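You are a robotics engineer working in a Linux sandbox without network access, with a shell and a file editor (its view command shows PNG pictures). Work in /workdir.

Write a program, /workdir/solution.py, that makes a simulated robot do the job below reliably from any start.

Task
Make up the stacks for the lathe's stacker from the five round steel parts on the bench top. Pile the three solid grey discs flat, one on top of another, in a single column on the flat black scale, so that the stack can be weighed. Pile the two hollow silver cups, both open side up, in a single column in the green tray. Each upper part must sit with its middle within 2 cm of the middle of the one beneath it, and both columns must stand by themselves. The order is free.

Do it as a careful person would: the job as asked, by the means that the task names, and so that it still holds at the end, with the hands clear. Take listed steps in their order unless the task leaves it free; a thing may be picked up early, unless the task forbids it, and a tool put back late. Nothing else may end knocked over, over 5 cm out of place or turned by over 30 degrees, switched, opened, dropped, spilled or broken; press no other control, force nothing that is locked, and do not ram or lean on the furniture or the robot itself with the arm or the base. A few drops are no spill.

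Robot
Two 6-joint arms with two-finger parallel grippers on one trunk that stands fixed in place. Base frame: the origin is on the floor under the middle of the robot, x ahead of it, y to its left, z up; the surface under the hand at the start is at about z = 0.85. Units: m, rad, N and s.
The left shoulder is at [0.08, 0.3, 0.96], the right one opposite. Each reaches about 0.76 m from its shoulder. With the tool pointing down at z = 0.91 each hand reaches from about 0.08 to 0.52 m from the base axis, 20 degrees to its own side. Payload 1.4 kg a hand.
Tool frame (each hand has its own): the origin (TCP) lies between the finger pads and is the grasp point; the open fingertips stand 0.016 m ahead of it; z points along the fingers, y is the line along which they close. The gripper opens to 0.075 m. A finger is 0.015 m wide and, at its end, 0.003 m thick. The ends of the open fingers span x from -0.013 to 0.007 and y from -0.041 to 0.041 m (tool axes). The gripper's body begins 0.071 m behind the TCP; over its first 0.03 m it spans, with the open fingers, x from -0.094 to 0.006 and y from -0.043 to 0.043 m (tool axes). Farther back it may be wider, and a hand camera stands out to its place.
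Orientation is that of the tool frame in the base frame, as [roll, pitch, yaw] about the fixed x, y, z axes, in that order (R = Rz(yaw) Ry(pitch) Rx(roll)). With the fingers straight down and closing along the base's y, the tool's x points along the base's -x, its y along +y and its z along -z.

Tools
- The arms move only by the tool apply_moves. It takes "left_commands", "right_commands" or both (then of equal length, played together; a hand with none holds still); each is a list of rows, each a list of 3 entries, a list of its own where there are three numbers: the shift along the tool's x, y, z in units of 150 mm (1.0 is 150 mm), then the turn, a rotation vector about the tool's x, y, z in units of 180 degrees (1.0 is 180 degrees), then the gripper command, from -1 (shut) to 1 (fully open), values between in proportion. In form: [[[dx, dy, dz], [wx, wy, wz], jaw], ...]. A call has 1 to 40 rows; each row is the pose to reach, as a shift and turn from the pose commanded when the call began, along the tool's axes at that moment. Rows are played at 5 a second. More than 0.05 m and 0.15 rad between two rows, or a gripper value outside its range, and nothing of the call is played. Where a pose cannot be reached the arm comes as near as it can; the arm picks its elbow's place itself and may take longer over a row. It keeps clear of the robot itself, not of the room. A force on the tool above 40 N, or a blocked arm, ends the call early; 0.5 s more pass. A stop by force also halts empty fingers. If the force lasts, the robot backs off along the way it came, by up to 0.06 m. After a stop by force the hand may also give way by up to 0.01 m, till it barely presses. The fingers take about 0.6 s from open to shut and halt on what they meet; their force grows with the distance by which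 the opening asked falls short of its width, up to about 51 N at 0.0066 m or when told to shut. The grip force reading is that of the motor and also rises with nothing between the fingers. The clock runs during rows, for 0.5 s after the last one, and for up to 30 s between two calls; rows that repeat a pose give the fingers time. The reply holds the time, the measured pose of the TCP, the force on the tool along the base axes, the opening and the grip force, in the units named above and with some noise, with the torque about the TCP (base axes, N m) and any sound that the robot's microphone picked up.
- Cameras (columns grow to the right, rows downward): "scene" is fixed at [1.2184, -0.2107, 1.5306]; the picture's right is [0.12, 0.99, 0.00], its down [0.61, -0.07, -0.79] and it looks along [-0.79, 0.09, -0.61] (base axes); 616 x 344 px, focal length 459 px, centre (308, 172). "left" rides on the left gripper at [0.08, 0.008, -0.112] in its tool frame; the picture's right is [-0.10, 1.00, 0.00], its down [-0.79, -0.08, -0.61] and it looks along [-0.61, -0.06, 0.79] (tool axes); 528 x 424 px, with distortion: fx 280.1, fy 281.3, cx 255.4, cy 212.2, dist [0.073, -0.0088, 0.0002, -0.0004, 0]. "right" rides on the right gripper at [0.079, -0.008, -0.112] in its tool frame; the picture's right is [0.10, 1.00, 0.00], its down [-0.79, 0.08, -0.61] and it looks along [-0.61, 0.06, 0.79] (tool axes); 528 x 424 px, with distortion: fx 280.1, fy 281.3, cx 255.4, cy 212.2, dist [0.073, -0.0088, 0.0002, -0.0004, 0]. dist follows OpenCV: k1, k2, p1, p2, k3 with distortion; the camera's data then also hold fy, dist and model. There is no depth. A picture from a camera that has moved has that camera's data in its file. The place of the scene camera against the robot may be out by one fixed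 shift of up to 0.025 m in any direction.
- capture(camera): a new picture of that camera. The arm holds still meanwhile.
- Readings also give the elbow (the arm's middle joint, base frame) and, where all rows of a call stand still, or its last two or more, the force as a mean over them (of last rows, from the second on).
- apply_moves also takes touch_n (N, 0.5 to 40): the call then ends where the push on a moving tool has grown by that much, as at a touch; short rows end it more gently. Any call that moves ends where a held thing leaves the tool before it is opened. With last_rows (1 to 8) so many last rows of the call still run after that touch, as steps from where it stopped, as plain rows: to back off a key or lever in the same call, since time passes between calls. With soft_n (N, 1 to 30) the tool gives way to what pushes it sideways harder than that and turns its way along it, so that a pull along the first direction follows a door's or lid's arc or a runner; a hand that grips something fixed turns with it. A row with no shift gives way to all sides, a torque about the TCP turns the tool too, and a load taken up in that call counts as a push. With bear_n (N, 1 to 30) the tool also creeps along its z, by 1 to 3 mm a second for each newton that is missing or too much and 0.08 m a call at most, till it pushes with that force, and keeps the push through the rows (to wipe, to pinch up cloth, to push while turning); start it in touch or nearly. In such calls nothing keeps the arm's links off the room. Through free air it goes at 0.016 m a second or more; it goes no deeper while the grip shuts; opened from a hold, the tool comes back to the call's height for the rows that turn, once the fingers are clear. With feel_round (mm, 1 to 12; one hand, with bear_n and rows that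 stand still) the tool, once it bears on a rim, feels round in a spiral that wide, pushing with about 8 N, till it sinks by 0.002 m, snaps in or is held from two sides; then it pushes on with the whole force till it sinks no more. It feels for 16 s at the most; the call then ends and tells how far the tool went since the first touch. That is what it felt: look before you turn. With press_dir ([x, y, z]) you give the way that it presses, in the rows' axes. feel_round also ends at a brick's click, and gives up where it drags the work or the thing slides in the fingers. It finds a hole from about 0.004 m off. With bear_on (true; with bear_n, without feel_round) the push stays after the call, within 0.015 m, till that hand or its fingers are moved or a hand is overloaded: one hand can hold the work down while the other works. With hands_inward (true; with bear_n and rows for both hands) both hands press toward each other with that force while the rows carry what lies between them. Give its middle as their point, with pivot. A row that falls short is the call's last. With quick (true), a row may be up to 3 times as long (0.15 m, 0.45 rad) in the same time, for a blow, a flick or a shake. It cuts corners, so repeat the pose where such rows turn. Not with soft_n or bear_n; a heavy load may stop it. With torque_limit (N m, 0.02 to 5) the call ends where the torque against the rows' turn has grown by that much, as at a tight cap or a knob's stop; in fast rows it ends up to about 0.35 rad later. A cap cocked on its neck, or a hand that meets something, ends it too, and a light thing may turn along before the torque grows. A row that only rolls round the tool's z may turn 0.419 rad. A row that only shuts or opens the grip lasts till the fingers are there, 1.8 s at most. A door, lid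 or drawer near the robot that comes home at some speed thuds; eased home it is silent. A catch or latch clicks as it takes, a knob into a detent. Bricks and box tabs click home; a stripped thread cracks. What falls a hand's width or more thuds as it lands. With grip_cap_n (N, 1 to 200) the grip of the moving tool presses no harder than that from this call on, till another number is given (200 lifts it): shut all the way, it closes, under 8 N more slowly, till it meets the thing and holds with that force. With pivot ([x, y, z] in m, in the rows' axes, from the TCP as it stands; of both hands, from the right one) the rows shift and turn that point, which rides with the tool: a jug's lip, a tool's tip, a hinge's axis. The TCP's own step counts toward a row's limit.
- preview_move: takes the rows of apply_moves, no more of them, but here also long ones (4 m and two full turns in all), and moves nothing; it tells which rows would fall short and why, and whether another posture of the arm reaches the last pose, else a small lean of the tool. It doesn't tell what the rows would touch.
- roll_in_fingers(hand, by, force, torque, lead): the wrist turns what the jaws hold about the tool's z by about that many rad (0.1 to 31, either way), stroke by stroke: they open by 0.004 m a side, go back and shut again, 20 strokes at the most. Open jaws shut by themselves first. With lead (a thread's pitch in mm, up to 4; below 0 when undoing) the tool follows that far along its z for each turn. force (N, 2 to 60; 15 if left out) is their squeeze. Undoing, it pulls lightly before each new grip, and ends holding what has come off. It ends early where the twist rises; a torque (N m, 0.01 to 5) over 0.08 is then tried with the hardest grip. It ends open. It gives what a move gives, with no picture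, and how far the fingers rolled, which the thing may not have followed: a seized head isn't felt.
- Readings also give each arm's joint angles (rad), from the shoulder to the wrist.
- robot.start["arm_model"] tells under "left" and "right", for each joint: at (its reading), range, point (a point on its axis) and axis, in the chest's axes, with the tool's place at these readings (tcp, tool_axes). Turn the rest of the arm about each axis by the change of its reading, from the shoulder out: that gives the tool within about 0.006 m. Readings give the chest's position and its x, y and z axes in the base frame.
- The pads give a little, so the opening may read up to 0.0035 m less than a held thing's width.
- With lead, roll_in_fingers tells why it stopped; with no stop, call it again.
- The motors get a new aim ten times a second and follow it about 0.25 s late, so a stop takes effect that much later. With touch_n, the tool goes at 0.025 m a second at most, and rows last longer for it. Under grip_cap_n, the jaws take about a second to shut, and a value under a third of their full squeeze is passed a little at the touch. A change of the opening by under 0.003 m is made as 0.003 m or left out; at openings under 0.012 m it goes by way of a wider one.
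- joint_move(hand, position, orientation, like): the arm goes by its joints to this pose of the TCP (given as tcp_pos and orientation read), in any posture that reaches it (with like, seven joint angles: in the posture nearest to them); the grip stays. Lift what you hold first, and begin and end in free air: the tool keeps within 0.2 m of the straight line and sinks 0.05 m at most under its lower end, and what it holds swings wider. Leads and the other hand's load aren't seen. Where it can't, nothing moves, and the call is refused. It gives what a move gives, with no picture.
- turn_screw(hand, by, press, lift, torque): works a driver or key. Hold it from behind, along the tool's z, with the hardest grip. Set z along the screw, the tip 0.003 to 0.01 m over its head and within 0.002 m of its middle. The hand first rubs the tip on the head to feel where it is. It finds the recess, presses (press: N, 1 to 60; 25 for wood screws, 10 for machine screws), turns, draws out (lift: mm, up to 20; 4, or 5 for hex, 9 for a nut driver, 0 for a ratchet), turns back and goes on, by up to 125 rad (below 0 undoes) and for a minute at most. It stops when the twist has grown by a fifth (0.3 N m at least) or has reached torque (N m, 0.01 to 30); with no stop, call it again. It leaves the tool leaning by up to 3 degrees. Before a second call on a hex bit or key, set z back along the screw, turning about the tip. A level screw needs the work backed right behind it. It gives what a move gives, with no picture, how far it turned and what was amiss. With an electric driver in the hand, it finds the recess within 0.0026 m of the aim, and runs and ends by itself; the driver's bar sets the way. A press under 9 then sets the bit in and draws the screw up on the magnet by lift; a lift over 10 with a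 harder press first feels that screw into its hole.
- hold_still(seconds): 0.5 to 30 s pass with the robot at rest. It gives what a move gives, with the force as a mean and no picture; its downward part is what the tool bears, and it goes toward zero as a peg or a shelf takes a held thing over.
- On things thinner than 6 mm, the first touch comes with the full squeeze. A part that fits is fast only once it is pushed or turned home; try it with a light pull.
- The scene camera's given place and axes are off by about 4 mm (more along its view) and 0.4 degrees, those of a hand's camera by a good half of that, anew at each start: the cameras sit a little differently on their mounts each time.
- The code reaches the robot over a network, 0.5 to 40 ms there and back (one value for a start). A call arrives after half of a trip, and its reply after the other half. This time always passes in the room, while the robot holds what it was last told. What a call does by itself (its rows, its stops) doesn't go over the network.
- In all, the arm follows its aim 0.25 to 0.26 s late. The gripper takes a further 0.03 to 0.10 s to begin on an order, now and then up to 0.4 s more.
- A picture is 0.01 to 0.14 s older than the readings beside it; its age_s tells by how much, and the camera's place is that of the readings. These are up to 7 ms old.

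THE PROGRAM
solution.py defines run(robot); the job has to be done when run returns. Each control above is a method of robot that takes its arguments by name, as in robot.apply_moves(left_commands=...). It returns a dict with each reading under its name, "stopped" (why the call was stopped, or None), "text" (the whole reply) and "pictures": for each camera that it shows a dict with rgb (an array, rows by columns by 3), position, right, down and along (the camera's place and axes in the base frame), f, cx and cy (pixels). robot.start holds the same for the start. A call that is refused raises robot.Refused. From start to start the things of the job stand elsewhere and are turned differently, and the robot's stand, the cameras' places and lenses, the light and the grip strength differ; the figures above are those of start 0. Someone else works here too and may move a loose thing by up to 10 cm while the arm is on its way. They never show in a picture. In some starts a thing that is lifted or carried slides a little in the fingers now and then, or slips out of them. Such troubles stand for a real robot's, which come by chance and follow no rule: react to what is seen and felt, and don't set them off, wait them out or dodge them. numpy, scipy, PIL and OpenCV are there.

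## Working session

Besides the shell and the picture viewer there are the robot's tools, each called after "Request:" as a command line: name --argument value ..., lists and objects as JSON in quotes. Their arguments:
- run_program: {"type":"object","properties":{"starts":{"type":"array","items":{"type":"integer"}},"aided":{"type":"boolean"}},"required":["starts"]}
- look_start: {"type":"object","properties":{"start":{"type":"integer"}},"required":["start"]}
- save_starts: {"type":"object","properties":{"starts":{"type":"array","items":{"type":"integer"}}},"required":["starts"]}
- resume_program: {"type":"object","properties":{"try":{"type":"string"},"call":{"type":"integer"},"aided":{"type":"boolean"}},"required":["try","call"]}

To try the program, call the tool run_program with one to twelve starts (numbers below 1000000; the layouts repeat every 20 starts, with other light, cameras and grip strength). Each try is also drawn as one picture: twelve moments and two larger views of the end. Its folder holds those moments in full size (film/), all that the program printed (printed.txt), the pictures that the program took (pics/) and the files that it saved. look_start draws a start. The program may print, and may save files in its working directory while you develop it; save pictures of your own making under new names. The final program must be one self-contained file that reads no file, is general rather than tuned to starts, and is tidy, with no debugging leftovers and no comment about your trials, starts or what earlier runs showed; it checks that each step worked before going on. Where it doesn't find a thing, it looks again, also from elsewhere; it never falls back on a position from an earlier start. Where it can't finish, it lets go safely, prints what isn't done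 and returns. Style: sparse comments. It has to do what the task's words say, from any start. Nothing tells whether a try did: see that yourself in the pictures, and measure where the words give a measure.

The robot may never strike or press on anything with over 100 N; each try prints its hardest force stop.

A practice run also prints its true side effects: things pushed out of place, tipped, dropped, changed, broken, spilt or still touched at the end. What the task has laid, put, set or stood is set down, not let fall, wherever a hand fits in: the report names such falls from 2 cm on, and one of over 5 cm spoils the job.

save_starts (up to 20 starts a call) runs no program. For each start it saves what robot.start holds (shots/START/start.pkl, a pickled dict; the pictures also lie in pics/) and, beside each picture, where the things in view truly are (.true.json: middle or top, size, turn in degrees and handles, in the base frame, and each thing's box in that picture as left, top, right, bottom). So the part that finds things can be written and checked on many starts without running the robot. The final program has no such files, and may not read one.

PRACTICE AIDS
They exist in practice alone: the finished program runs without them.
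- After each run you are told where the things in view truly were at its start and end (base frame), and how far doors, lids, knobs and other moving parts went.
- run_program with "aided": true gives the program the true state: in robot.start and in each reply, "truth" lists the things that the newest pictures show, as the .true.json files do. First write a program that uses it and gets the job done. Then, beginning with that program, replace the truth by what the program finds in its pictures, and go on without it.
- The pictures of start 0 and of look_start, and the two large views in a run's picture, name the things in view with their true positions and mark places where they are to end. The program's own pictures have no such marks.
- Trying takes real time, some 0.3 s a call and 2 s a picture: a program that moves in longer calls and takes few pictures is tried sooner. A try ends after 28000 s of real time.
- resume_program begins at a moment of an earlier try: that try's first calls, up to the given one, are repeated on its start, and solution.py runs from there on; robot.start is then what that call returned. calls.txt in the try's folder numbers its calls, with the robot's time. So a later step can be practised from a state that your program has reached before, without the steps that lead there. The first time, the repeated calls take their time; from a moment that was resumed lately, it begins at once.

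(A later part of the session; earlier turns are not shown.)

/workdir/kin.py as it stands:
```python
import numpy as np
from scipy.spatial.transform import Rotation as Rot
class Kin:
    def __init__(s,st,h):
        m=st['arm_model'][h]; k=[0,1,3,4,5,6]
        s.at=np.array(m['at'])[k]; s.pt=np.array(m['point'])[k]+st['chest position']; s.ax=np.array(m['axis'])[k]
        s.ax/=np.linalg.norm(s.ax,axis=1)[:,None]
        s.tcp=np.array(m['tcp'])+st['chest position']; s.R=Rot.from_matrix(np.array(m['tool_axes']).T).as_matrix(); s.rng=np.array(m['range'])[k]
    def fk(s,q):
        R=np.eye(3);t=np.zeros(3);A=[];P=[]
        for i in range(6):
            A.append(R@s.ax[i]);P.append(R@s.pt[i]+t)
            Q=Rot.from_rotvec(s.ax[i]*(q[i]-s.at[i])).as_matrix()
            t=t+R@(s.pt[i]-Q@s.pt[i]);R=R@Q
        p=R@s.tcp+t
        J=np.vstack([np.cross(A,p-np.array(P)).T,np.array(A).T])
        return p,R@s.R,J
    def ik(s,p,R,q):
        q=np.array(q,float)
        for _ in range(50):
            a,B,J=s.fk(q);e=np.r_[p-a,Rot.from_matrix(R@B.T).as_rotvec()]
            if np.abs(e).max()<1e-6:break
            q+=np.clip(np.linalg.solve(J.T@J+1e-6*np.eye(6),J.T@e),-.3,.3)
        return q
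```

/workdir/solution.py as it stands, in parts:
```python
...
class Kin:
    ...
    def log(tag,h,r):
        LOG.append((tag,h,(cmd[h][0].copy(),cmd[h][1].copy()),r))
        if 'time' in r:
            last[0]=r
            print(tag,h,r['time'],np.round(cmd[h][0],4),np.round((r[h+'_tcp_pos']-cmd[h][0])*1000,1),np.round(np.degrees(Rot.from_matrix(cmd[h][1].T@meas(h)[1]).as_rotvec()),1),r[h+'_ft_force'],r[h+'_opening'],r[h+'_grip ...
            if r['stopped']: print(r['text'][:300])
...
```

Request:
run_program --starts '[0]' --aided true

```text
start 0: the program ran to its end; ended at 148 s after 163 calls; force stops 0; side effects: none; picture: runs/004_start0/film.png
truly, at the start (base frame, m): steel billet middle [0.572, 0.166, 0.864], turned -173.0 degrees; parts scale pan top [0.548, 0.02, 0.868], turned -90.0 degrees; steel billet middle [0.686, 0.159, 0.864], turned -104.0 degrees; steel billet middle [0.439, 0.261, 0.864], turned -125.0 degrees; turned bearing cup middle [0.499, -0.168, 0.863], turned 110.0 degrees; pass tray top [0.621, -0.403, 0.854], turned -91.0 degrees; turned bearing cup middle [0.673, -0.139, 0.863], turned 62.0 degrees; pass tray middle [0.621, -0.403, 0.877], turned -91.0 degrees; parts scale tare button middle [0.444, -0.035, 0.869], slid to -0.0 (shut 0.0, open 0.002); left bench drawer middle [0.582, -0.524, 0.713], slid to 0.0 (shut 0.0, open 0.38); parts scale middle [0.53, 0.02, 0.859], turned -90.0 degrees
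truly, at the end (base frame, m): steel billet middle [0.544, 0.034, 0.882], turned -148.0 degrees; parts scale pan top [0.548, 0.02, 0.868], turned -90.0 degrees; steel billet middle [0.55, 0.032, 0.91], turned 173.0 degrees; steel billet middle [0.546, 0.03, 0.938], turned -120.0 degrees; turned bearing cup middle [0.606, -0.403, 0.867], turned 37.0 degrees; pass tray top [0.621, -0.403, 0.854], turned -91.0 degrees; turned bearing cup middle [0.472, -0.172, 0.863], turned 115.0 degrees; pass tray middle [0.621, -0.403, 0.877], turned -91.0 degrees; parts scale tare button middle [0.444, -0.035, 0.869], slid to -0.0 (shut 0.0, open 0.002)
truly, parts that move: parts scale tare button slides from 0 (shut) to 2 (open) mm: -0 at the start, -0 to -0 on the way, -0 at the end; left bench drawer slides from 0 (shut) to 380 (open) mm: 0 at the start, 0 to 0 on the way, 0 at the end
   cap hover [([0.673, -0.139, 0.863], 0)]
down right 127.0 [ 0.6725 -0.1408  0.8689] [ 1.2  2.  10.2] [ 0.1 -0.5 -0. ] [4.4, 0.7, 2.6] 0.075 0.1 None
  fix right 127.9 [ 0.6718 -0.141   0.8628] [ 1.7  2.3 10.1] [ 0.  -0.6 -0.1] [1.3, 0.7, 1.9] 0.075 0.1 None
   cap down [([0.673, -0.139, 0.863], 0)]
close right 129.9 [ 0.6718 -0.141   0.8628] [1.6 2.2 8.6] [-0.1 -0.8 -0.1] [4.4, 0.7, 2.9] 0.0578 51.5 None
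   cap closed [([0.673, -0.139, 0.864], 0)]
lift right 131.8 [ 0.6537 -0.1441  0.975 ] [-10.2  -3.4 -34.9] [-0.   5.5 -0.1] [-2.8, -0.1, -5.8] 0.0578 50.8 None
   cap lift [([0.641, -0.147, 0.929], 6)]
carry right 135.4 [ 0.621 -0.403  0.975] [-11.7   3.5 -29.3] [ 0.3  5.3 -0.1] [-0.5, 0.6, -4.9] 0.0578 51.3 None
   cap carry [([0.608, -0.403, 0.937], 6)]
above right 136.6 [ 0.6327 -0.4065  0.9538] [-14.8   3.8 -18.3] [ 0.2  4.6 -0.1] [-5.7, 1.2, -3.2] 0.0578 51.1 None
  fix right 137.5 [ 0.6358 -0.4068  0.9428] [-12.5   3.3 -11.8] [ 0.2  3.8 -0.1] [0.3, -0.2, -0.5] 0.0578 50.7 None
  fix right 138.4 [ 0.6335 -0.4063  0.9363] [-12.7   3.3 -15. ] [ 0.2  4.2 -0.1] [0.5, 0.2, -1.8] 0.0578 51.3 None
  fix right 139.3 [ 0.6337 -0.4063  0.9395] [-12.9   3.3 -18.1] [ 0.2  4.2 -0.1] [-1.1, 0.1, -2.1] 0.0578 50.6 None
  fix right 140.3 [ 0.6339 -0.4063  0.9426] [-13.6   3.6 -21.5] [ 0.2  4.4 -0.1] [-5.4, 1.7, -4.6] 0.0578 51.2 None
   cap above [([0.619, -0.406, 0.913], 5)]
lower right 141.8 [ 0.6339 -0.4063  0.9076] [-23.3   5.5  -4.7] [ 0.2  7.3 -0.1] [-3.8, 1.2, -2.6] 0.0578 50.6 stopped in row 5 (right hand): the force on the tool changed by as much as was asked; the commanded pose now lies on the row's line, as far along as the tool got
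time: 141.8
left_tcp_pos: [0.2493, 0.3605, 1.02]
left_orientation: [3.136, 0.288, -2.852]
left_ft_force: [-0.7, 0.7, -0.3]
left_ft_torque: [0.04, 0.0, -0.02]
left_opening: 0.0745
left_grip_force: 0.0
left_joint angles: [-0.305, -0.361, 0.0, 1.95, 1.265, 1.573, -0.016]
left_elbow: [-0.01, 0.278, 1.20
   cap set [([0.609, -0.404, 0.894], 8)]
rest right 142.8 [ 0.6106 -0.4008  0.9029] [0. 0. 0.] [0. 0. 0.] [-3.0, 1.2, -2.1] 0.0578 51.1 None
open right 144.7 [ 0.6106 -0.4008  0.9029] [ 5.4 -1.2  3.2] [-0.1 -1.5  0. ] [-2.9, 0.8, -1.3] 0.0747 0.1 None
   cap open [([0.606, -0.403, 0.867], 0)]
away right 146.3 [ 0.5909 -0.3972  0.9629] [ 7.5 -1.7  3.6] [ 0.1 -2.7  0.1] [-0.1, 0.4, -1.0] 0.0747 0.2 None
   cap away []
jm right 147.6 [ 0.25 -0.36  1.02] [ 1.9 -0.5  0. ] [ 0.1 -0.1  0.1] [2.7, -0.7, 3.8] 0.0747 0.0 None
   cap end []
```

```bash
cd /workdir; grep -v "^left_\|^time\|^right_" runs/004_start0/printed.txt | cut -c1-230 | head -135; cat > sheet.py <<'E'
import pickle,sys,cv2,numpy as np
def sheet(run,a,b,out,cols=4,rot=True,k=1.0):
    L=pickle.load(open(f'runs/{run}/log.pkl','rb')); ims=[]
    for tag,h,c,r in L:
        for n,p in r.get('pictures',{}).items():
            if n=='scene': continue
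            im=np.ascontiguousarray(p['rgb'][::-1,::-1,::-1] if rot else p['rgb'][:,:,::-1]); im=im[90:]; im=im.copy(); cv2.putText(im,f'{len(ims)} {tag}',(5,20),0,.6,(0,0,255),2); ims.append(cv2.resize(im,None,fx=k,fy=k))
    ims=ims[a:b]
    while len(ims)%cols: ims.append(ims[0]*0)
    cv2.imwrite(out,np.vstack([np.hstack(ims[i:i+cols]) for i in range(0,len(ims),cols)]))
if __name__=='__main__': sheet(sys.argv[1],int(sys.argv[2]),int(sys.argv[3]),'v/t.png',k=.9)
E
python3 sheet.py 004_start0 17 33
```

```text
go left 1.8 [0.3084 0.3007 0.975 ] [-1.2  0.  -3. ] [ 0.   0.7 -0. ] [0.8, -0.2, -0.9] 0.075 0.1 None
go right 3.5 [ 0.3943 -0.3025  0.9744] [-0.8 -0.4 -7.6] [ 0.   1.1 -0.1] [0.5, 0.3, -1.5] 0.075 0.1 None
jm left 4.5 [0.25 0.36 1.02] [-0.2 -0.7  1.8] [0.  0.5 0.7] [1.3, 0.4, 1.5] 0.075 0.1 None
jm right 5.8 [ 0.25 -0.36  1.02] [ 2.9 -0.9  2.3] [ 0.4 -0.2  0.2] [2.3, 1.5, 1.4] 0.075 0.1 None
   cap survey []
===== steel billet [0.439 0.261 0.864] 29.999999999999996
jm left 6.9 [0.3793 0.2671 0.993 ] [-1.6  1.9  0.4] [-0.  -0.2 -0.6] [-5.4, 0.2, -2.9] 0.075 0.0 None
go left 8.8 [0.3793 0.2671 0.993 ] [-1.8  1.   0.7] [ 0.1 -0.2 -0.4] [-3.5, 0.5, -1.5] 0.075 0.0 None
   cap look []
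hover left 10.6 [0.434  0.2615 0.913 ] [0.2 1.1 1.5] [-0.  -0.3 -0.4] [-2.1, 0.0, 1.1] 0.075 0.1 None
   cap hover [([0.439, 0.261, 0.864], 0)]
down left 12.0 [0.4388 0.2599 0.8715] [1.9 1.5 3.9] [ 0.  -0.6 -0.3] [0.4, -0.1, 1.6] 0.075 0.0 None
  fix left 12.9 [0.4371 0.2595 0.8691] [3.5 1.6 6. ] [-0.1 -0.7 -0.2] [2.1, 0.4, 5.1] 0.075 0.1 None
  fix left 13.8 [0.4355 0.2594 0.867 ] [5.  1.6 7.9] [-0.3 -1.  -0.1] [2.0, 0.1, 3.9] 0.075 0.1 None
   cap down [([0.439, 0.261, 0.864], 0)]
close left 15.8 [0.4355 0.2594 0.867 ] [5.1 0.4 8.1] [-0.4 -1.  -0.1] [2.2, 1.1, 4.6] 0.0595 51.2 None
   cap closed [([0.439, 0.264, 0.864], 0)]
lift left 17.7 [0.4191 0.263  0.975 ] [-15.4   2.6 -24.9] [-0.3  5.1  0.1] [0.3, 0.2, -8.0] 0.0595 51.2 None
   cap lift [([0.401, 0.268, 0.938], 6)]
carry left 21.1 [0.548 0.02  0.975] [ -6.3   9.1 -22. ] [-0.4  3.1 -0.9] [-5.8, 2.9, -5.1] 0.0595 51.6 None
   cap carry [([0.526, 0.05, 0.915], 9)]
above left 22.6 [0.5543 0.0109 0.933 ] [-16.2  15.8 -36.1] [-0.3  6.6 -0.5] [16.4, -9.2, -1.5] 0.0595 50.9 None
  fix left 23.3 [0.5642 0.0042 0.9471] [-10.3  13.  -23.2] [-0.4  2.4 -0.5] [-6.3, 2.7, -2.9] 0.0595 50.8 None
  fix left 24.2 [0.5583 0.007  0.9342] [-18.4  17.4 -30.2] [-0.3  5.7 -0.4] [13.6, -6.0, 1.6] 0.0595 50.9 None
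  fix left 25.1 [0.5664 0.0026 0.9412] [ -9.7  11.7 -20.1] [-0.3  1.7 -0.4] [-4.6, 2.9, -3.6] 0.0595 50.5 None
  fix left 26.1 [0.5577 0.0083 0.9311] [-20.9  17.  -37. ] [-0.3  6.4 -0.4] [14.8, -7.8, 0.5] 0.0595 51.1 None
   cap above [([0.537, 0.039, 0.882], 0)]
lower left 28.0 [0.5577 0.0083 0.8961] [-14.5  13.6   0.1] [-0.3  2.4 -0.4] [-7.0, 4.5, -1.7] 0.0595 51.1 stopped in row 7 (left hand): the force on the tool changed by as much as was asked; the commanded pose now lies on the row'
   cap set [([0.544, 0.035, 0.884], 4)]
rest left 28.9 [0.5432 0.0219 0.8962] [-0.1  0.   0. ] [0. 0. 0.] [-6.5, 4.9, -1.1] 0.0595 50.8 None
open left 30.9 [0.5432 0.0219 0.8962] [ 0.4 -0.1  0.8] [ 0.1 -0.  -0. ] [-3.5, 3.1, -1.1] 0.075 0.1 None
   cap open [([0.544, 0.034, 0.882], 0)]
away left 32.4 [0.5259 0.0319 0.9562] [  1.3  -1.2 -10.3] [0.  1.1 0.1] [-0.8, 1.4, -2.7] 0.075 0.0 None
   cap away [([0.544, 0.034, 0.882], 0)]
===== steel billet [0.572 0.166 0.864] 34.0
jm left 33.7 [0.514  0.1812 0.993 ] [ 1.8 -0.1  0. ] [-0.2  0.4  0.1] [4.7, -1.6, 1.8] 0.075 0.0 None
go left 35.7 [0.514  0.1812 0.993 ] [-0.5  0.5 -4.8] [-0.2  1.   0.1] [4.2, -0.7, 1.5] 0.075 0.1 None
   cap look []
hover left 37.4 [0.5672 0.1673 0.913 ] [-5.3  1.6  2.7] [-0.2  0.1  0.1] [-5.6, 1.2, -1.1] 0.075 0.0 None
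  fix left 38.4 [0.5724 0.1656 0.9103] [-3.3  1.4  3. ] [-0.2 -0.2  0.2] [-6.3, 1.8, -1.6] 0.075 0.0 None
   cap hover [([0.572, 0.166, 0.864], 0)]
down left 39.7 [0.5753 0.1646 0.87  ] [0.6 0.5 8.1] [-0.2 -0.6  0.1] [1.1, 0.8, 1.4] 0.075 0.0 None
  fix left 40.6 [0.5714 0.1655 0.8649] [ 4.2 -0.7 11.7] [-0.2 -1.2  0.2] [2.0, -0.9, 4.7] 0.0748 0.1 None
  fix left 41.6 [0.5678 0.1667 0.8613] [ 7.5 -1.4 15.2] [-0.  -2.1  0.1] [4.3, -0.7, 5.1] 0.0748 0.0 None
  fix left 42.5 [0.5645 0.1674 0.8578] [10.6 -1.6 18.6] [-0.  -2.9  0.1] [4.2, -1.4, 5.2] 0.0748 0.0 None
  fix left 43.4 [0.5614 0.1676 0.8544] [12.8 -2.2 21.8] [-0.  -3.8  0.1] [4.6, -0.2, 5.2] 0.0748 0.1 None
   cap down [([0.572, 0.166, 0.864], 0)]
close left 45.4 [0.5614 0.1676 0.8544] [12.5 -2.4 21.7] [-0.  -3.8  0.1] [-1.1, 0.7, 4.0] 0.0592 51.2 None
   cap closed [([0.573, 0.172, 0.864], 0)]
lift left 47.6 [0.5527 0.1711 0.975 ] [-12.2   3.4 -37.5] [0.1 6.5 0.1] [-0.9, -0.4, -7.8] 0.0592 50.8 None
   cap lift [([0.537, 0.181, 0.917], 10)]
carry left 49.9 [0.548 0.02  0.975] [ -8.7   7.6 -27.2] [-0.1  5.  -0.4] [-12.0, 7.1, -10.2] 0.0592 51.3 None
   cap carry [([0.544, 0.034, 0.882], 0), ([0.538, 0.04, 0.927], 8)]
above left 50.9 [0.5567 0.0124 0.9657] [-10.    8.9 -25.7] [-0.   4.9 -0.2] [-14.3, 8.3, -10.8] 0.0592 51.3 None
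   cap above [([0.544, 0.034, 0.882], 0), ([0.544, 0.036, 0.916], 8)]
lower left 52.0 [0.5567 0.0124 0.9307] [-6.6  6.6  4.2] [ 0.1  4.6 -0.2] [5.4, -2.8, 1.5] 0.0592 50.9 stopped in row 3 (left hand): the force on the tool changed by as much as was asked; the commanded pose now lies on the row's li
   cap set [([0.544, 0.034, 0.882], 0), ([0.548, 0.033, 0.913], 7)]
rest left 52.9 [0.5501 0.019  0.9349] [0. 0. 0.] [0. 0. 0.] [6.7, -2.7, 1.2] 0.0592 51.1 None
open left 54.8 [0.5501 0.019  0.9349] [-1.5  1.2 -0.7] [ 0.   0.5 -0. ] [-2.5, 2.5, -2.5] 0.075 0.1 None
   cap open [([0.544, 0.034, 0.882], 0), ([0.55, 0.032, 0.91], 0)]
away left 56.2 [0.5328 0.029  0.9949] [ -6.9   3.5 -28.7] [ 0.   4.3 -0. ] [-8.4, 4.3, -6.7] 0.075 0.0 None
   cap away [([0.544, 0.034, 0.882], 0), ([0.55, 0.032, 0.91], 0)]
===== steel billet [0.686 0.159 0.864] 48.00000000000001
jm left 57.6 [0.6275 0.1722 0.993 ] [ -0.7   0.7 -10.5] [0.  1.7 0.2] [12.8, -2.9, 1.4] 0.075 0.1 None
go left 59.6 [0.6275 0.1722 0.993 ] [ 0.1  0.4 -8.9] [-0.1  1.2  0.2] [8.5, -2.3, 2.0] 0.075 0.0 None
   cap look []
hover left 61.4 [0.6811 0.1601 0.913 ] [-3.5  2.   4.5] [-0.1 -0.   0.2] [-8.2, 1.8, -1.5] 0.075 0.1 None
  fix left 62.3 [0.6846 0.1581 0.9085] [0.4 0.8 7.4] [-0.  -0.8  0.2] [-8.8, 2.7, -1.1] 0.075 0.1 None
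  fix left 63.2 [0.6808 0.1593 0.9056] [-1.8  1.9 -8.5] [-0.   1.1  0.2] [-2.5, 0.5, -0.2] 0.075 0.1 None
  fix left 64.2 [0.6829 0.1582 0.9215] [2.4 0.7 9.7] [ 0.  -1.2  0.2] [-6.2, 1.8, -0.6] 0.075 0.0 None
  fix left 65.1 [0.6787 0.1594 0.9033] [ -2.9   2.4 -16.4] [-0.   2.   0.2] [8.9, -2.6, -0.2] 0.075 0.1 None
   cap hover [([0.686, 0.159, 0.864], 0)]
down left 66.0 [0.6889 0.1566 0.8894] [0.8 0.9 5.4] [-0.  -0.7  0.2] [-12.6, 3.1, -0.6] 0.075 0.1 None
  fix left 67.2 [0.6852 0.1581 0.8676] [ 3.2 -0.2 12.7] [-0.  -1.1  0.2] [6.5, -1.6, 4.8] 0.0748 0.0 None
  fix left 68.1 [0.6828 0.1592 0.8603] [ 4.9 -0.6 19.8] [-0.  -1.9  0.1] [4.8, -1.5, 5.5] 0.0748 0.1 None
  fix left 69.0 [0.6811 0.1596 0.8532] [ 6.1 -1.5 26.1] [ 0.1 -2.5  0.2] [3.2, -0.2, 5.8] 0.0748 0.1 None
  fix left 70.0 [0.6799 0.1605 0.8469] [ 7.6 -1.4 31.9] [-0.  -3.   0.1] [2.6, -1.1, 7.6] 0.0748 0.0 None
   cap down [([0.686, 0.159, 0.864], 0)]
close left 71.9 [0.6799 0.1605 0.8469] [ 8.5 -0.6 32.1] [-0.1 -3.5  0.1] [-1.3, -0.4, 6.1] 0.0595 51.6 None
   cap closed [([0.688, 0.165, 0.864], 0)]
lift left 74.2 [0.6665 0.1634 0.996 ] [-17.3   4.7 -45. ] [-0.   7.9  0.1] [-14.6, 3.7, -11.0] 0.0595 50.8 None
   cap lift [([0.643, 0.175, 0.928], 11)]
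carry left 77.0 [0.548 0.02  0.996] [ -9.3  10.1 -36.4] [-0.4  6.3 -0.2] [5.7, -1.7, -5.1] 0.0595 51.3 None
   cap carry [([0.544, 0.034, 0.882], 0), ([0.55, 0.032, 0.91], 0), ([0.54, 0.042, 0.942], 9)]
above left 78.0 [0.5573 0.0099 1.0024] [-13.7  10.4 -31.9] [-0.1  6.5  0. ] [-2.0, 1.3, -7.4] 0.0595 51.0 None
  fix left 78.9 [0.5617 0.0096 0.9979] [-17.3  11.7 -37.8] [-0.   7.5 -0. ] [-6.9, 4.8, -8.2] 0.0595 51.0 None
  fix left 79.8 [0.5653 0.0083 1.0038] [-13.8   9.6 -34.7] [-0.   6.5 -0. ] [-6.8, 3.7, -7.8] 0.0595 50.7 None
  fix left 80.8 [0.5618 0.0104 1.0007] [-12.5   7.9 -40.9] [-0.1  7.2 -0. ] [8.1, -4.1, -3.5] 0.0595 50.9 None
  fix left 81.7 [0.5605 0.0121 1.0069] [-10.9   7.1 -46.5] [-0.1  7.2 -0.1] [2.4, -1.3, -7.0] 0.0595 51.1 None
   cap above [([0.544, 0.034, 0.882], 0), ([0.55, 0.032, 0.91], 0), ([0.55, 0.029, 0.943], 9)]
lower left 82.7 [0.5605 0.0121 0.9719] [-11.4   7.1 -14.8] [-0.   7.4 -0.1] [-1.9, 1.1, -1.7] 0.0595 50.7 stopped in row 2 (left hand): the force on the tool changed by as much as was asked; the commanded pose now lies on the row'
   cap set [([0.544, 0.034, 0.882], 0), ([0.55, 0.032, 0.91], 0), ([0.55, 0.029, 0.942], 9)]
rest left 83.6 [0.5491 0.0192 0.9571] [0.  0.1 0. ] [0. 0. 0.] [-2.3, 0.1, -2.0] 0.0595 50.3 None
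open left 85.5 [0.5491 0.0192 0.9571] [-0.5  0.   0.7] [ 0.   0.2 -0. ] [-3.6, 0.9, -1.6] 0.0745 0.0 None
   cap open [([0.544, 0.034, 0.882], 0), ([0.55, 0.032, 0.91], 0), ([0.546, 0.03, 0.938], 0)]
away left 87.1 [0.5318 0.0292 1.0171] [ 1.2 -0.9 -7.4] [-0.   0.8 -0. ] [0.1, -0.7, -2.7] 0.0745 0.1 None
   cap away [([0.546, 0.03, 0.938], 0)]
jm left 88.5 [0.25 0.36 1.02] [-0.3  0.5  1.6] [-0.1  0.6  1. ] [3.2, -1.2, 3.3] 0.0745 0.0 None
===== turned bearing cup [ 0.499 -0.168  0.863] 32.0
jm right 89.8 [ 0.4415 -0.1853  0.993 ] [-2.6 -0.7  0.9] [-0.2  0.  -0.3] [-6.2, -2.7, -2.5] 0.075 0.0 None
go right 91.7 [ 0.4415 -0.1853  0.993 ] [-2.6 -0.4  1. ] [-0.2  0.  -0.4] [-3.5, -1.6, -1.7] 0.075 0.1 None
   cap look []
hover right 93.5 [ 0.4942 -0.1694  0.913 ] [-1.9  0.2  3.7] [-0.2 -0.3 -0.2] [0.4, -0.1, 1.4] 0.075 0.0 None
  fix right 94.4 [ 0.4961 -0.1697  0.9093] [-1.6  1.2  4.6] [-0.2 -0.5 -0.2] [0.1, 0.3, 1.4] 0.075 0.0 None
   cap hover [([0.499, -0.168, 0.863], 0)]
down right 95.8 [ 0.5006 -0.1692  0.8684] [0.5 2.2 6.5] [-0.2 -0.6 -0.2] [0.5, 0.3, 2.3] 0.075 0.0 None
  fix right 96.7 [ 0.4985 -0.1702  0.8665] [-0.8  1.6  3.3] [-0.1 -0.2 -0.1] [-2.0, -0.2, 1.4] 0.075 0.0 None
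  fix right 97.6 [ 0.4998 -0.1696  0.8697] [-2.5  0.9  0. ] [-0.1 -0.1 -0.1] [-1.4, 0.7, -1.0] 0.075 0.0 None
  fix right 98.6 [ 0.5015 -0.1689  0.873 ] [-1.7  0.7  0.7] [-0.1 -0.4 -0.1] [-5.1, -1.4, -0.7] 0.075 0.0 None
   cap down [([0.499, -0.168, 0.863], 0)]
close right 100.5 [ 0.5015 -0.1689  0.873 ] [-1.   0.2  0.6] [-0.2 -0.3 -0.1] [-0.8, 0.6, 0.7] 0.0595 51.2 None
   cap closed [([0.498, -0.166, 0.864], 0)]
lift right 102.6 [ 0.4798 -0.1738  0.975 ] [  2.3   0.4 -19.1] [0.2 0.7 0.1] [1.0, 0.5, 1.1] 0.0 39.7 stopped in row 6 (right hand): the held thing left the tool; the commanded pose is now the measured one
   cap lift []
carry right 106.4 [ 0.621 -0.403  0.975] [ -2.7   5.2 -27.1] [ 0.1  2.1 -0.4] [10.2, -2.7, 1.8] 0.0 39.6 None
   cap carry []
above right 107.7 [ 0.6237 -0.4082  0.9241] [ -2.5   3.2 -20.6] [ 0.4  1.  -0.1] [-14.6, 3.5, -3.9] 0.0 39.2 None
  fix right 108.7 [ 0.6235 -0.4062  0.9176] [  1.5   0.8 -12.9] [ 0.4 -0.  -0.1] [-2.0, 0.6, 1.1] 0.0 39.4 None
  fix right 109.6 [ 0.6195 -0.4038  0.9099] [ -1.3   1.6 -26. ] [ 0.3  1.6 -0.3] [-3.2, -0.3, -0.9] 0.0 38.7 None
  fix right 110.5 [ 0.6223 -0.4046  0.923 ] [  0.3   0.6 -21.3] [ 0.4  0.6 -0.2] [-10.2, 2.4, -2.7] 0.0 39.2 None
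  fix right 111.5 [ 0.6207 -0.4036  0.9183] [  0.9  -0.2 -22.1] [ 0.4  0.9 -0.2] [-1.8, 0.2, -0.7] 0.0 39.2 None
   cap above []
lower right 112.4 [ 0.6207 -0.4036  0.8833] [ 0.5 -0.9 11.8] [ 0.4  0.9 -0.1] [1.7, -1.1, -0.8] 0.0 39.6 stopped in row 2 (right hand): the force on the tool changed by as much as was asked; the commanded pose now lies on the row'
   cap set []
rest right 113.3 [ 0.6212 -0.4045  0.8951] [ 0.2  0.6 -0.4] [-0. -0. -0.] [0.0, 0.5, -0.9] 0.0 39.3 None
open right 115.5 [ 0.6212 -0.4045  0.8951] [ 0.1  0.7 -2.3] [-0.  -0.1 -0. ] [0.0, -1.0, -0.3] 0.075 0.1 None
   cap open []
away right 117.0 [ 0.6015 -0.4009  0.9551] [-0.1  1.1 -8.8] [-0.1  0.6 -0.1] [-0.7, 0.6, -2.2] 0.075 0.1 None
   cap away []
===== turned bearing cup [ 0.673 -0.139  0.863] 46.0
jm right 118.2 [ 0.615  -0.1542  0.993 ] [ 1.   7.8 -6.8] [-0.6  0.6 -0.6] [0.0, 1.6, -0.7] 0.075 0.0 None
go right 120.2 [ 0.615  -0.1542  0.993 ] [ 1.4  2.1 -5.6] [-0.2  0.5 -0.3] [6.8, 1.4, 0.9] 0.075 0.1 None
   cap look []
hover right 121.9 [ 0.6682 -0.1403  0.913 ] [-1.5  2.2  4.7] [-0.1  0.3 -0.2] [-11.8, -2.7, -2.4] 0.075 0.1 None
  fix right 122.8 [ 0.6696 -0.1424  0.9083] [ 0.4  4.5 10.5] [-0.1 -0.5 -0.2] [-2.1, -0.3, 1.9] 0.075 0.0 None
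```

View /workdir/v/t.png

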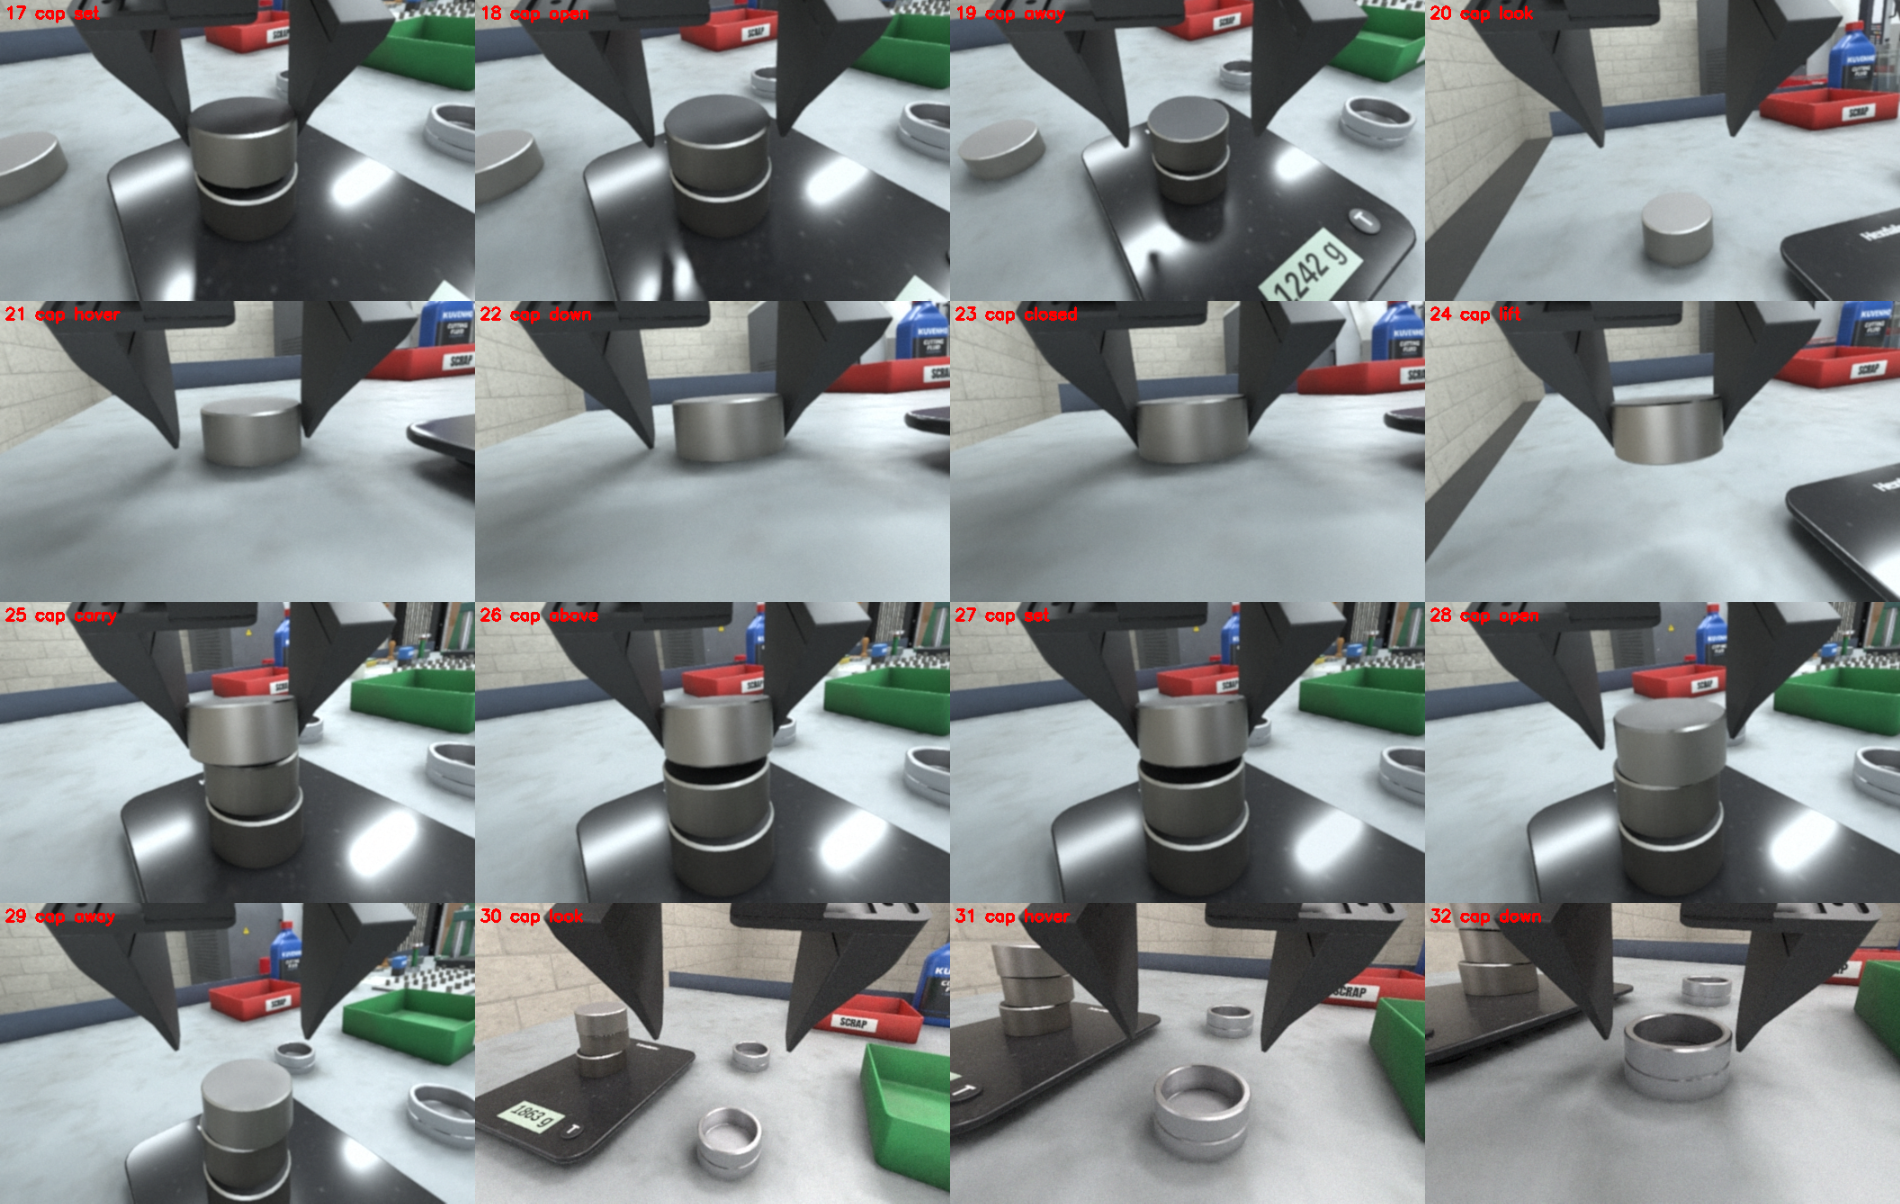

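```bash
cd /workdir; python3 - <<'E'
import pickle,cv2,numpy as np
L=pickle.load(open('runs/004_start0/log.pkl','rb'))
P=[(tag,p) for tag,h,c,r in L for n,p in r.get('pictures',{}).items() if n!='scene']
out=[]
for i,(x,y) in [(1,(262,300)),(2,(262,245)),(9,(262,290)),(15,(262,270)),(31,(280,310)),(32,(258,255)),(45,(258,270)),(46,(258,265)),(49,(258,290))]:
    im=np.ascontiguousarray(P[i][1]['rgb'][::-1,::-1,::-1])
    c=cv2.getRectSubPix(im,(160,140),(x,y)); c=cv2.resize(c,None,fx=3.6,fy=3.6,interpolation=cv2.INTER_CUBIC); cv2.putText(c,f'{i} {P[i][0]}',(5,20),0,.7,(0,0,255),2); out.append(c)
cv2.imwrite('v/t.png',np.vstack([np.hstack(out[i:i+3]) for i in (0,3,6)]))
E
```

```text
(no output)
```

View /workdir/v/t.png

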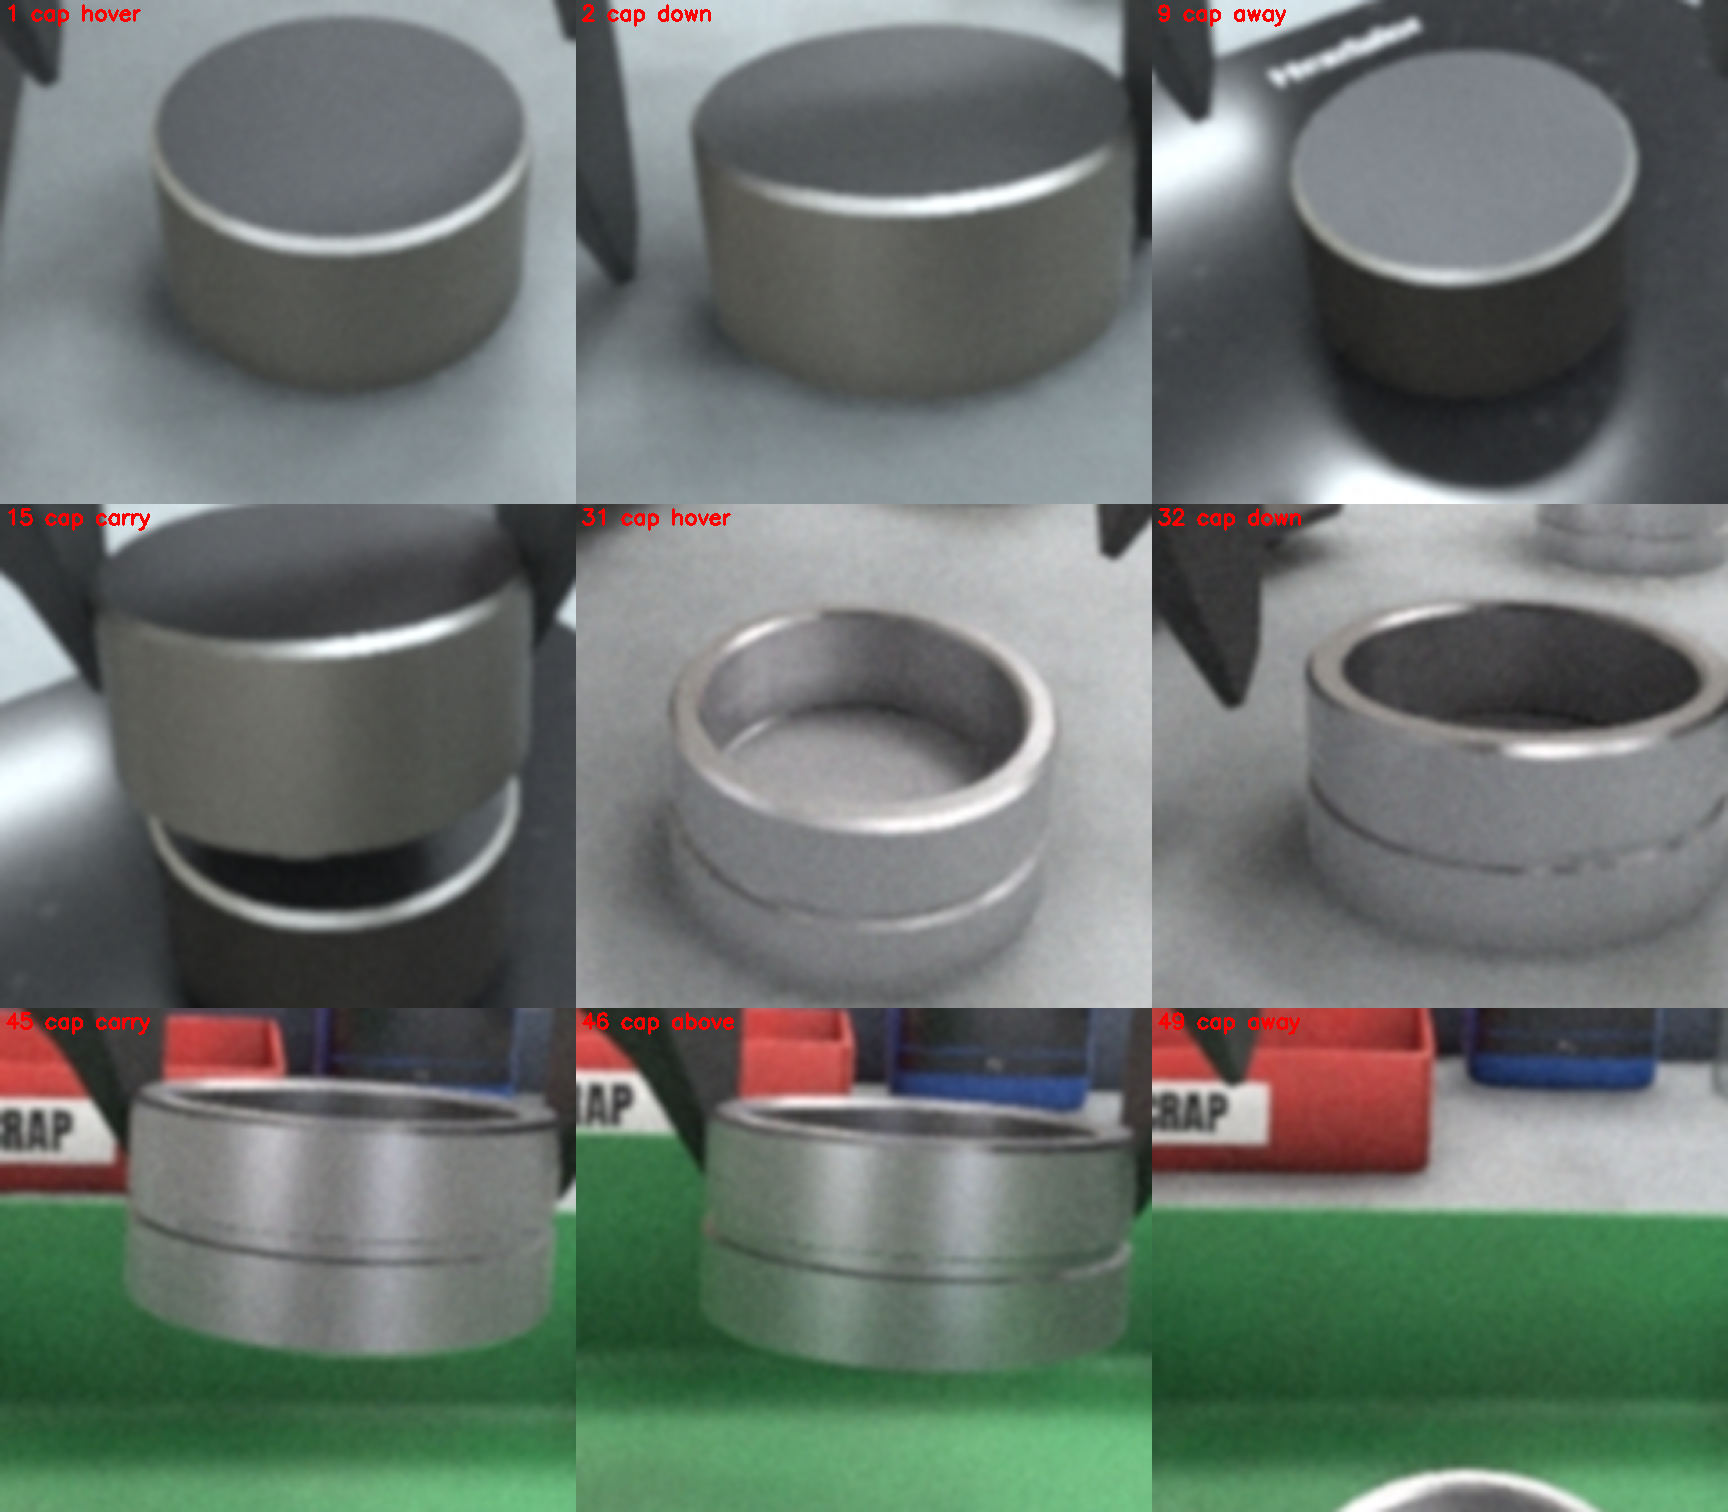

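```bash
cd /workdir; python3 - <<'E'
import pickle,numpy as np
from kin import *
np.set_printoptions(suppress=True,linewidth=200)
st=pickle.load(open(f'shots/0/start.pkl','rb'));K={h:Kin(st,h) for h in('left','right')}
L=pickle.load(open(f'runs/004_start0/log.pkl','rb'))
prev=None
for tag,h,cmd,r in L:
    if 'time' not in r: continue
    q=np.array(r[h+'_joint angles'])[[0,1,3,4,5,6]]
    p=np.array(r[h+'_tcp_pos']);R=Rot.from_euler('xyz',r[h+'_orientation']).as_matrix()
    qc=K[h].ik(*cmd,q); qm=K[h].ik(p,R,q); J=K[h].fk(q)[2]
    if .05<r[h+'_opening']<.065: print(f'{tag:6s}',h,'q',np.round(q[1:4],3),'dq',np.round((q-prev)[1:4]*1000),'lag',np.round((qm-qc)*1000,0),'arm',np.round(-J[2,1:4],3),'ratio',np.round((qm-qc)[1:4]/-J[2,1:4],3))
    prev=q
E
```

```text
close  left q [0.199 2.087 0.314] dq [ 0.  1. -2.] lag [  0.  -9. -19.  10.   7.   3.] arm [0.363 0.31  0.086] ratio [-0.024 -0.061  0.12 ]
lift   left q [0.054 1.904 0.747] dq [-145. -183.  433.] lag [-0. 27. 46. 16.  5. -2.] arm [0.325 0.311 0.062] ratio [0.083 0.147 0.255]
carry  left q [1.073 0.323 1.274] dq [ 1019. -1581.   527.] lag [ -8. 113. -86. 105.   4.   8.] arm [0.533 0.301 0.07 ] ratio [ 0.212 -0.286  1.502]
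above  left q [1.03  0.628 1.075] dq [ -43.  305. -199.] lag [-10. -13. 139. -11.   0.   0.] arm [0.531 0.304 0.055] ratio [-0.024  0.458 -0.196]
  fix  left q [1.134 0.33  1.194] dq [ 104. -298.  119.] lag [-10.  11. -20.  -5.   1.   0.] arm [0.549 0.31  0.073] ratio [ 0.019 -0.066 -0.066]
  fix  left q [1.03  0.602 1.086] dq [-104.  272. -108.] lag [-10. -93. 274. -81.  -0.  -1.] arm [0.533 0.307 0.059] ratio [-0.174  0.893 -1.388]
  fix  left q [1.147 0.321 1.182] dq [ 117. -281.   96.] lag [ -9. -20.  41. -42.   1.  -1.] arm [0.553 0.312 0.075] ratio [-0.037  0.13  -0.56 ]
  fix  left q [1.016 0.665 1.049] dq [-131.  344. -133.] lag [  -7. -104.  322. -106.    1.    1.] arm [0.53  0.306 0.056] ratio [-0.196  1.053 -1.904]
lower  left q [0.941 0.813 0.906] dq [ -75.  148. -143.] lag [ -8. -72. 122.  -8.   1.   0.] arm [0.537 0.324 0.072] ratio [-0.135  0.376 -0.111]
rest   left q [0.942 0.813 0.906] dq [1. 0. 0.] lag [ 0. -1.  1. -1.  0.  0.] arm [0.537 0.324 0.072] ratio [-0.001  0.003 -0.007]
close  left q [0.646 1.48  0.356] dq [ 0.  3. -2.] lag [ -2. -26. -18. -21.  -1.  -3.] arm [0.511 0.352 0.112] ratio [-0.051 -0.052 -0.188]
lift   left q [0.614 1.215 0.833] dq [ -32. -265.  477.] lag [-1. 59. 18. 37. -2. -2.] arm [0.476 0.324 0.072] ratio [0.124 0.054 0.515]
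carry  left q [0.899 0.691 1.045] dq [ 285. -524.  212.] lag [-4. 32. 22. 34. -0.  3.] arm [0.531 0.324 0.078] ratio [0.06  0.067 0.436]
above  left q [0.972 0.586 1.075] dq [  73. -105.   30.] lag [-5. 13. 51. 22. -2. -1.] arm [0.541 0.323 0.079] ratio [0.024 0.157 0.278]
lower  left q [0.99  0.576 1.063] dq [ 18. -10. -12.] lag [  -6.   96. -223.  208.   -4.   -1.] arm [0.545 0.324 0.08 ] ratio [ 0.176 -0.689  2.618]
rest   left q [0.99  0.576 1.063] dq [0. 0. 0.] lag [0. 0. 0. 0. 0. 0.] arm [0.545 0.324 0.08 ] ratio [0. 0. 0.]
close  left q [0.958 1.049 0.237] dq [ -2.   9. -14.] lag [ -2. -42. -13.  -7.   1.  -2.] arm [0.624 0.408 0.16 ] ratio [-0.067 -0.031 -0.042]
lift   left q [0.956 0.649 0.836] dq [  -2. -400.  599.] lag [-1. 35. 42. 61. -1. -3.] arm [0.584 0.368 0.121] ratio [0.06  0.115 0.499]
carry  left q [0.607 1.237 0.569] dq [-349.  588. -267.] lag [-7. 41. 19. 49.  2. -2.] arm [0.53  0.379 0.127] ratio [0.078 0.05  0.389]
above  left q [0.651 1.121 0.644] dq [  44. -116.   75.] lag [-4. 24. 26. 64. -2. -3.] arm [0.539 0.379 0.127] ratio [0.044 0.068 0.508]
  fix  left q [0.67  1.122 0.642] dq [19.  1. -2.] lag [-3. 23. 41. 66. -2. -2.] arm [0.539 0.375 0.123] ratio [0.043 0.11  0.54 ]
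  fix  left q [0.693 1.059 0.665] dq [ 23. -63.  23.] lag [-3. 23. 37. 54. -1. -2.] arm [0.547 0.378 0.126] ratio [0.043 0.097 0.424]
  fix  left q [0.695 1.086 0.649] dq [  2.  27. -16.] lag [-1. 47. 17. 62.  1. -0.] arm [0.545 0.376 0.124] ratio [0.086 0.045 0.502]
  fix  left q [0.693 1.087 0.649] dq [-2.  1.  0.] lag [-1. 53. 30. 43.  0.  1.] arm [0.545 0.376 0.124] ratio [0.097 0.079 0.351]
lower  left q [0.695 1.094 0.644] dq [ 2.  7. -5.] lag [  -1.   60. -110.  179.   -1.    1.] arm [0.544 0.375 0.123] ratio [ 0.111 -0.294  1.452]
rest   left q [0.695 1.094 0.644] dq [0. 0. 0.] lag [-0. -0.  0. -0. -0. -0.] arm [0.544 0.375 0.123] ratio [-0.     0.001 -0.001]
close  right q [0.454 1.752 0.374] dq [ 4. -4.  4.] lag [ 0. -8. 11. -9. -3. -2.] arm [0.439 0.324 0.091] ratio [-0.018  0.035 -0.098]
close  right q [0.984 0.979 0.363] dq [ -2.  14. -14.] lag [  3. -10.  -8.   3.   0.   1.] arm [0.614 0.394 0.145] ratio [-0.016 -0.02   0.024]
lift   right q [0.92  0.768 0.747] dq [ -64. -211.  384.] lag [-1. 42. 12. 42. -2. -2.] arm [0.583 0.373 0.123] ratio [0.072 0.033 0.34 ]
carry  right q [0.665 1.192 0.576] dq [-255.  424. -171.] lag [ 5. 34. 12. 47.  8.  1.] arm [0.538 0.375 0.123] ratio [0.063 0.032 0.382]
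above  right q [0.698 1.182 0.539] dq [ 33. -10. -37.] lag [ 4.  8. 16. 57.  7.  1.] arm [0.547 0.378 0.126] ratio [0.014 0.043 0.449]
  fix  right q [0.714 1.182 0.51 ] dq [ 16.   0. -29.] lag [ 3.  4.  4. 59.  6.  1.] arm [0.553 0.38  0.129] ratio [0.008 0.01  0.458]
  fix  right q [0.712 1.218 0.482] dq [ -2.  36. -28.] lag [ 4. 11.  1. 62.  7.  1.] arm [0.55  0.378 0.127] ratio [0.021 0.002 0.483]
  fix  right q [0.712 1.218 0.482] dq [0. 0. 0.] lag [ 3. 12. 12. 50.  7.  1.] arm [0.55  0.378 0.127] ratio [0.022 0.033 0.389]
  fix  right q [0.712 1.216 0.485] dq [ 0. -2.  3.] lag [ 3. 13. 23. 41.  6.  1.] arm [0.55  0.378 0.127] ratio [0.023 0.061 0.323]
lower  right q [0.724 1.246 0.496] dq [12. 30. 11.] lag [  4.   2. -50. 177.   7.   1.] arm [0.54  0.365 0.116] ratio [ 0.003 -0.138  1.523]
rest   right q [0.724 1.246 0.496] dq [0. 0. 0.] lag [0. 0. 0. 0. 0. 0.] arm [0.54  0.365 0.116] ratio [0. 0. 0.]
```

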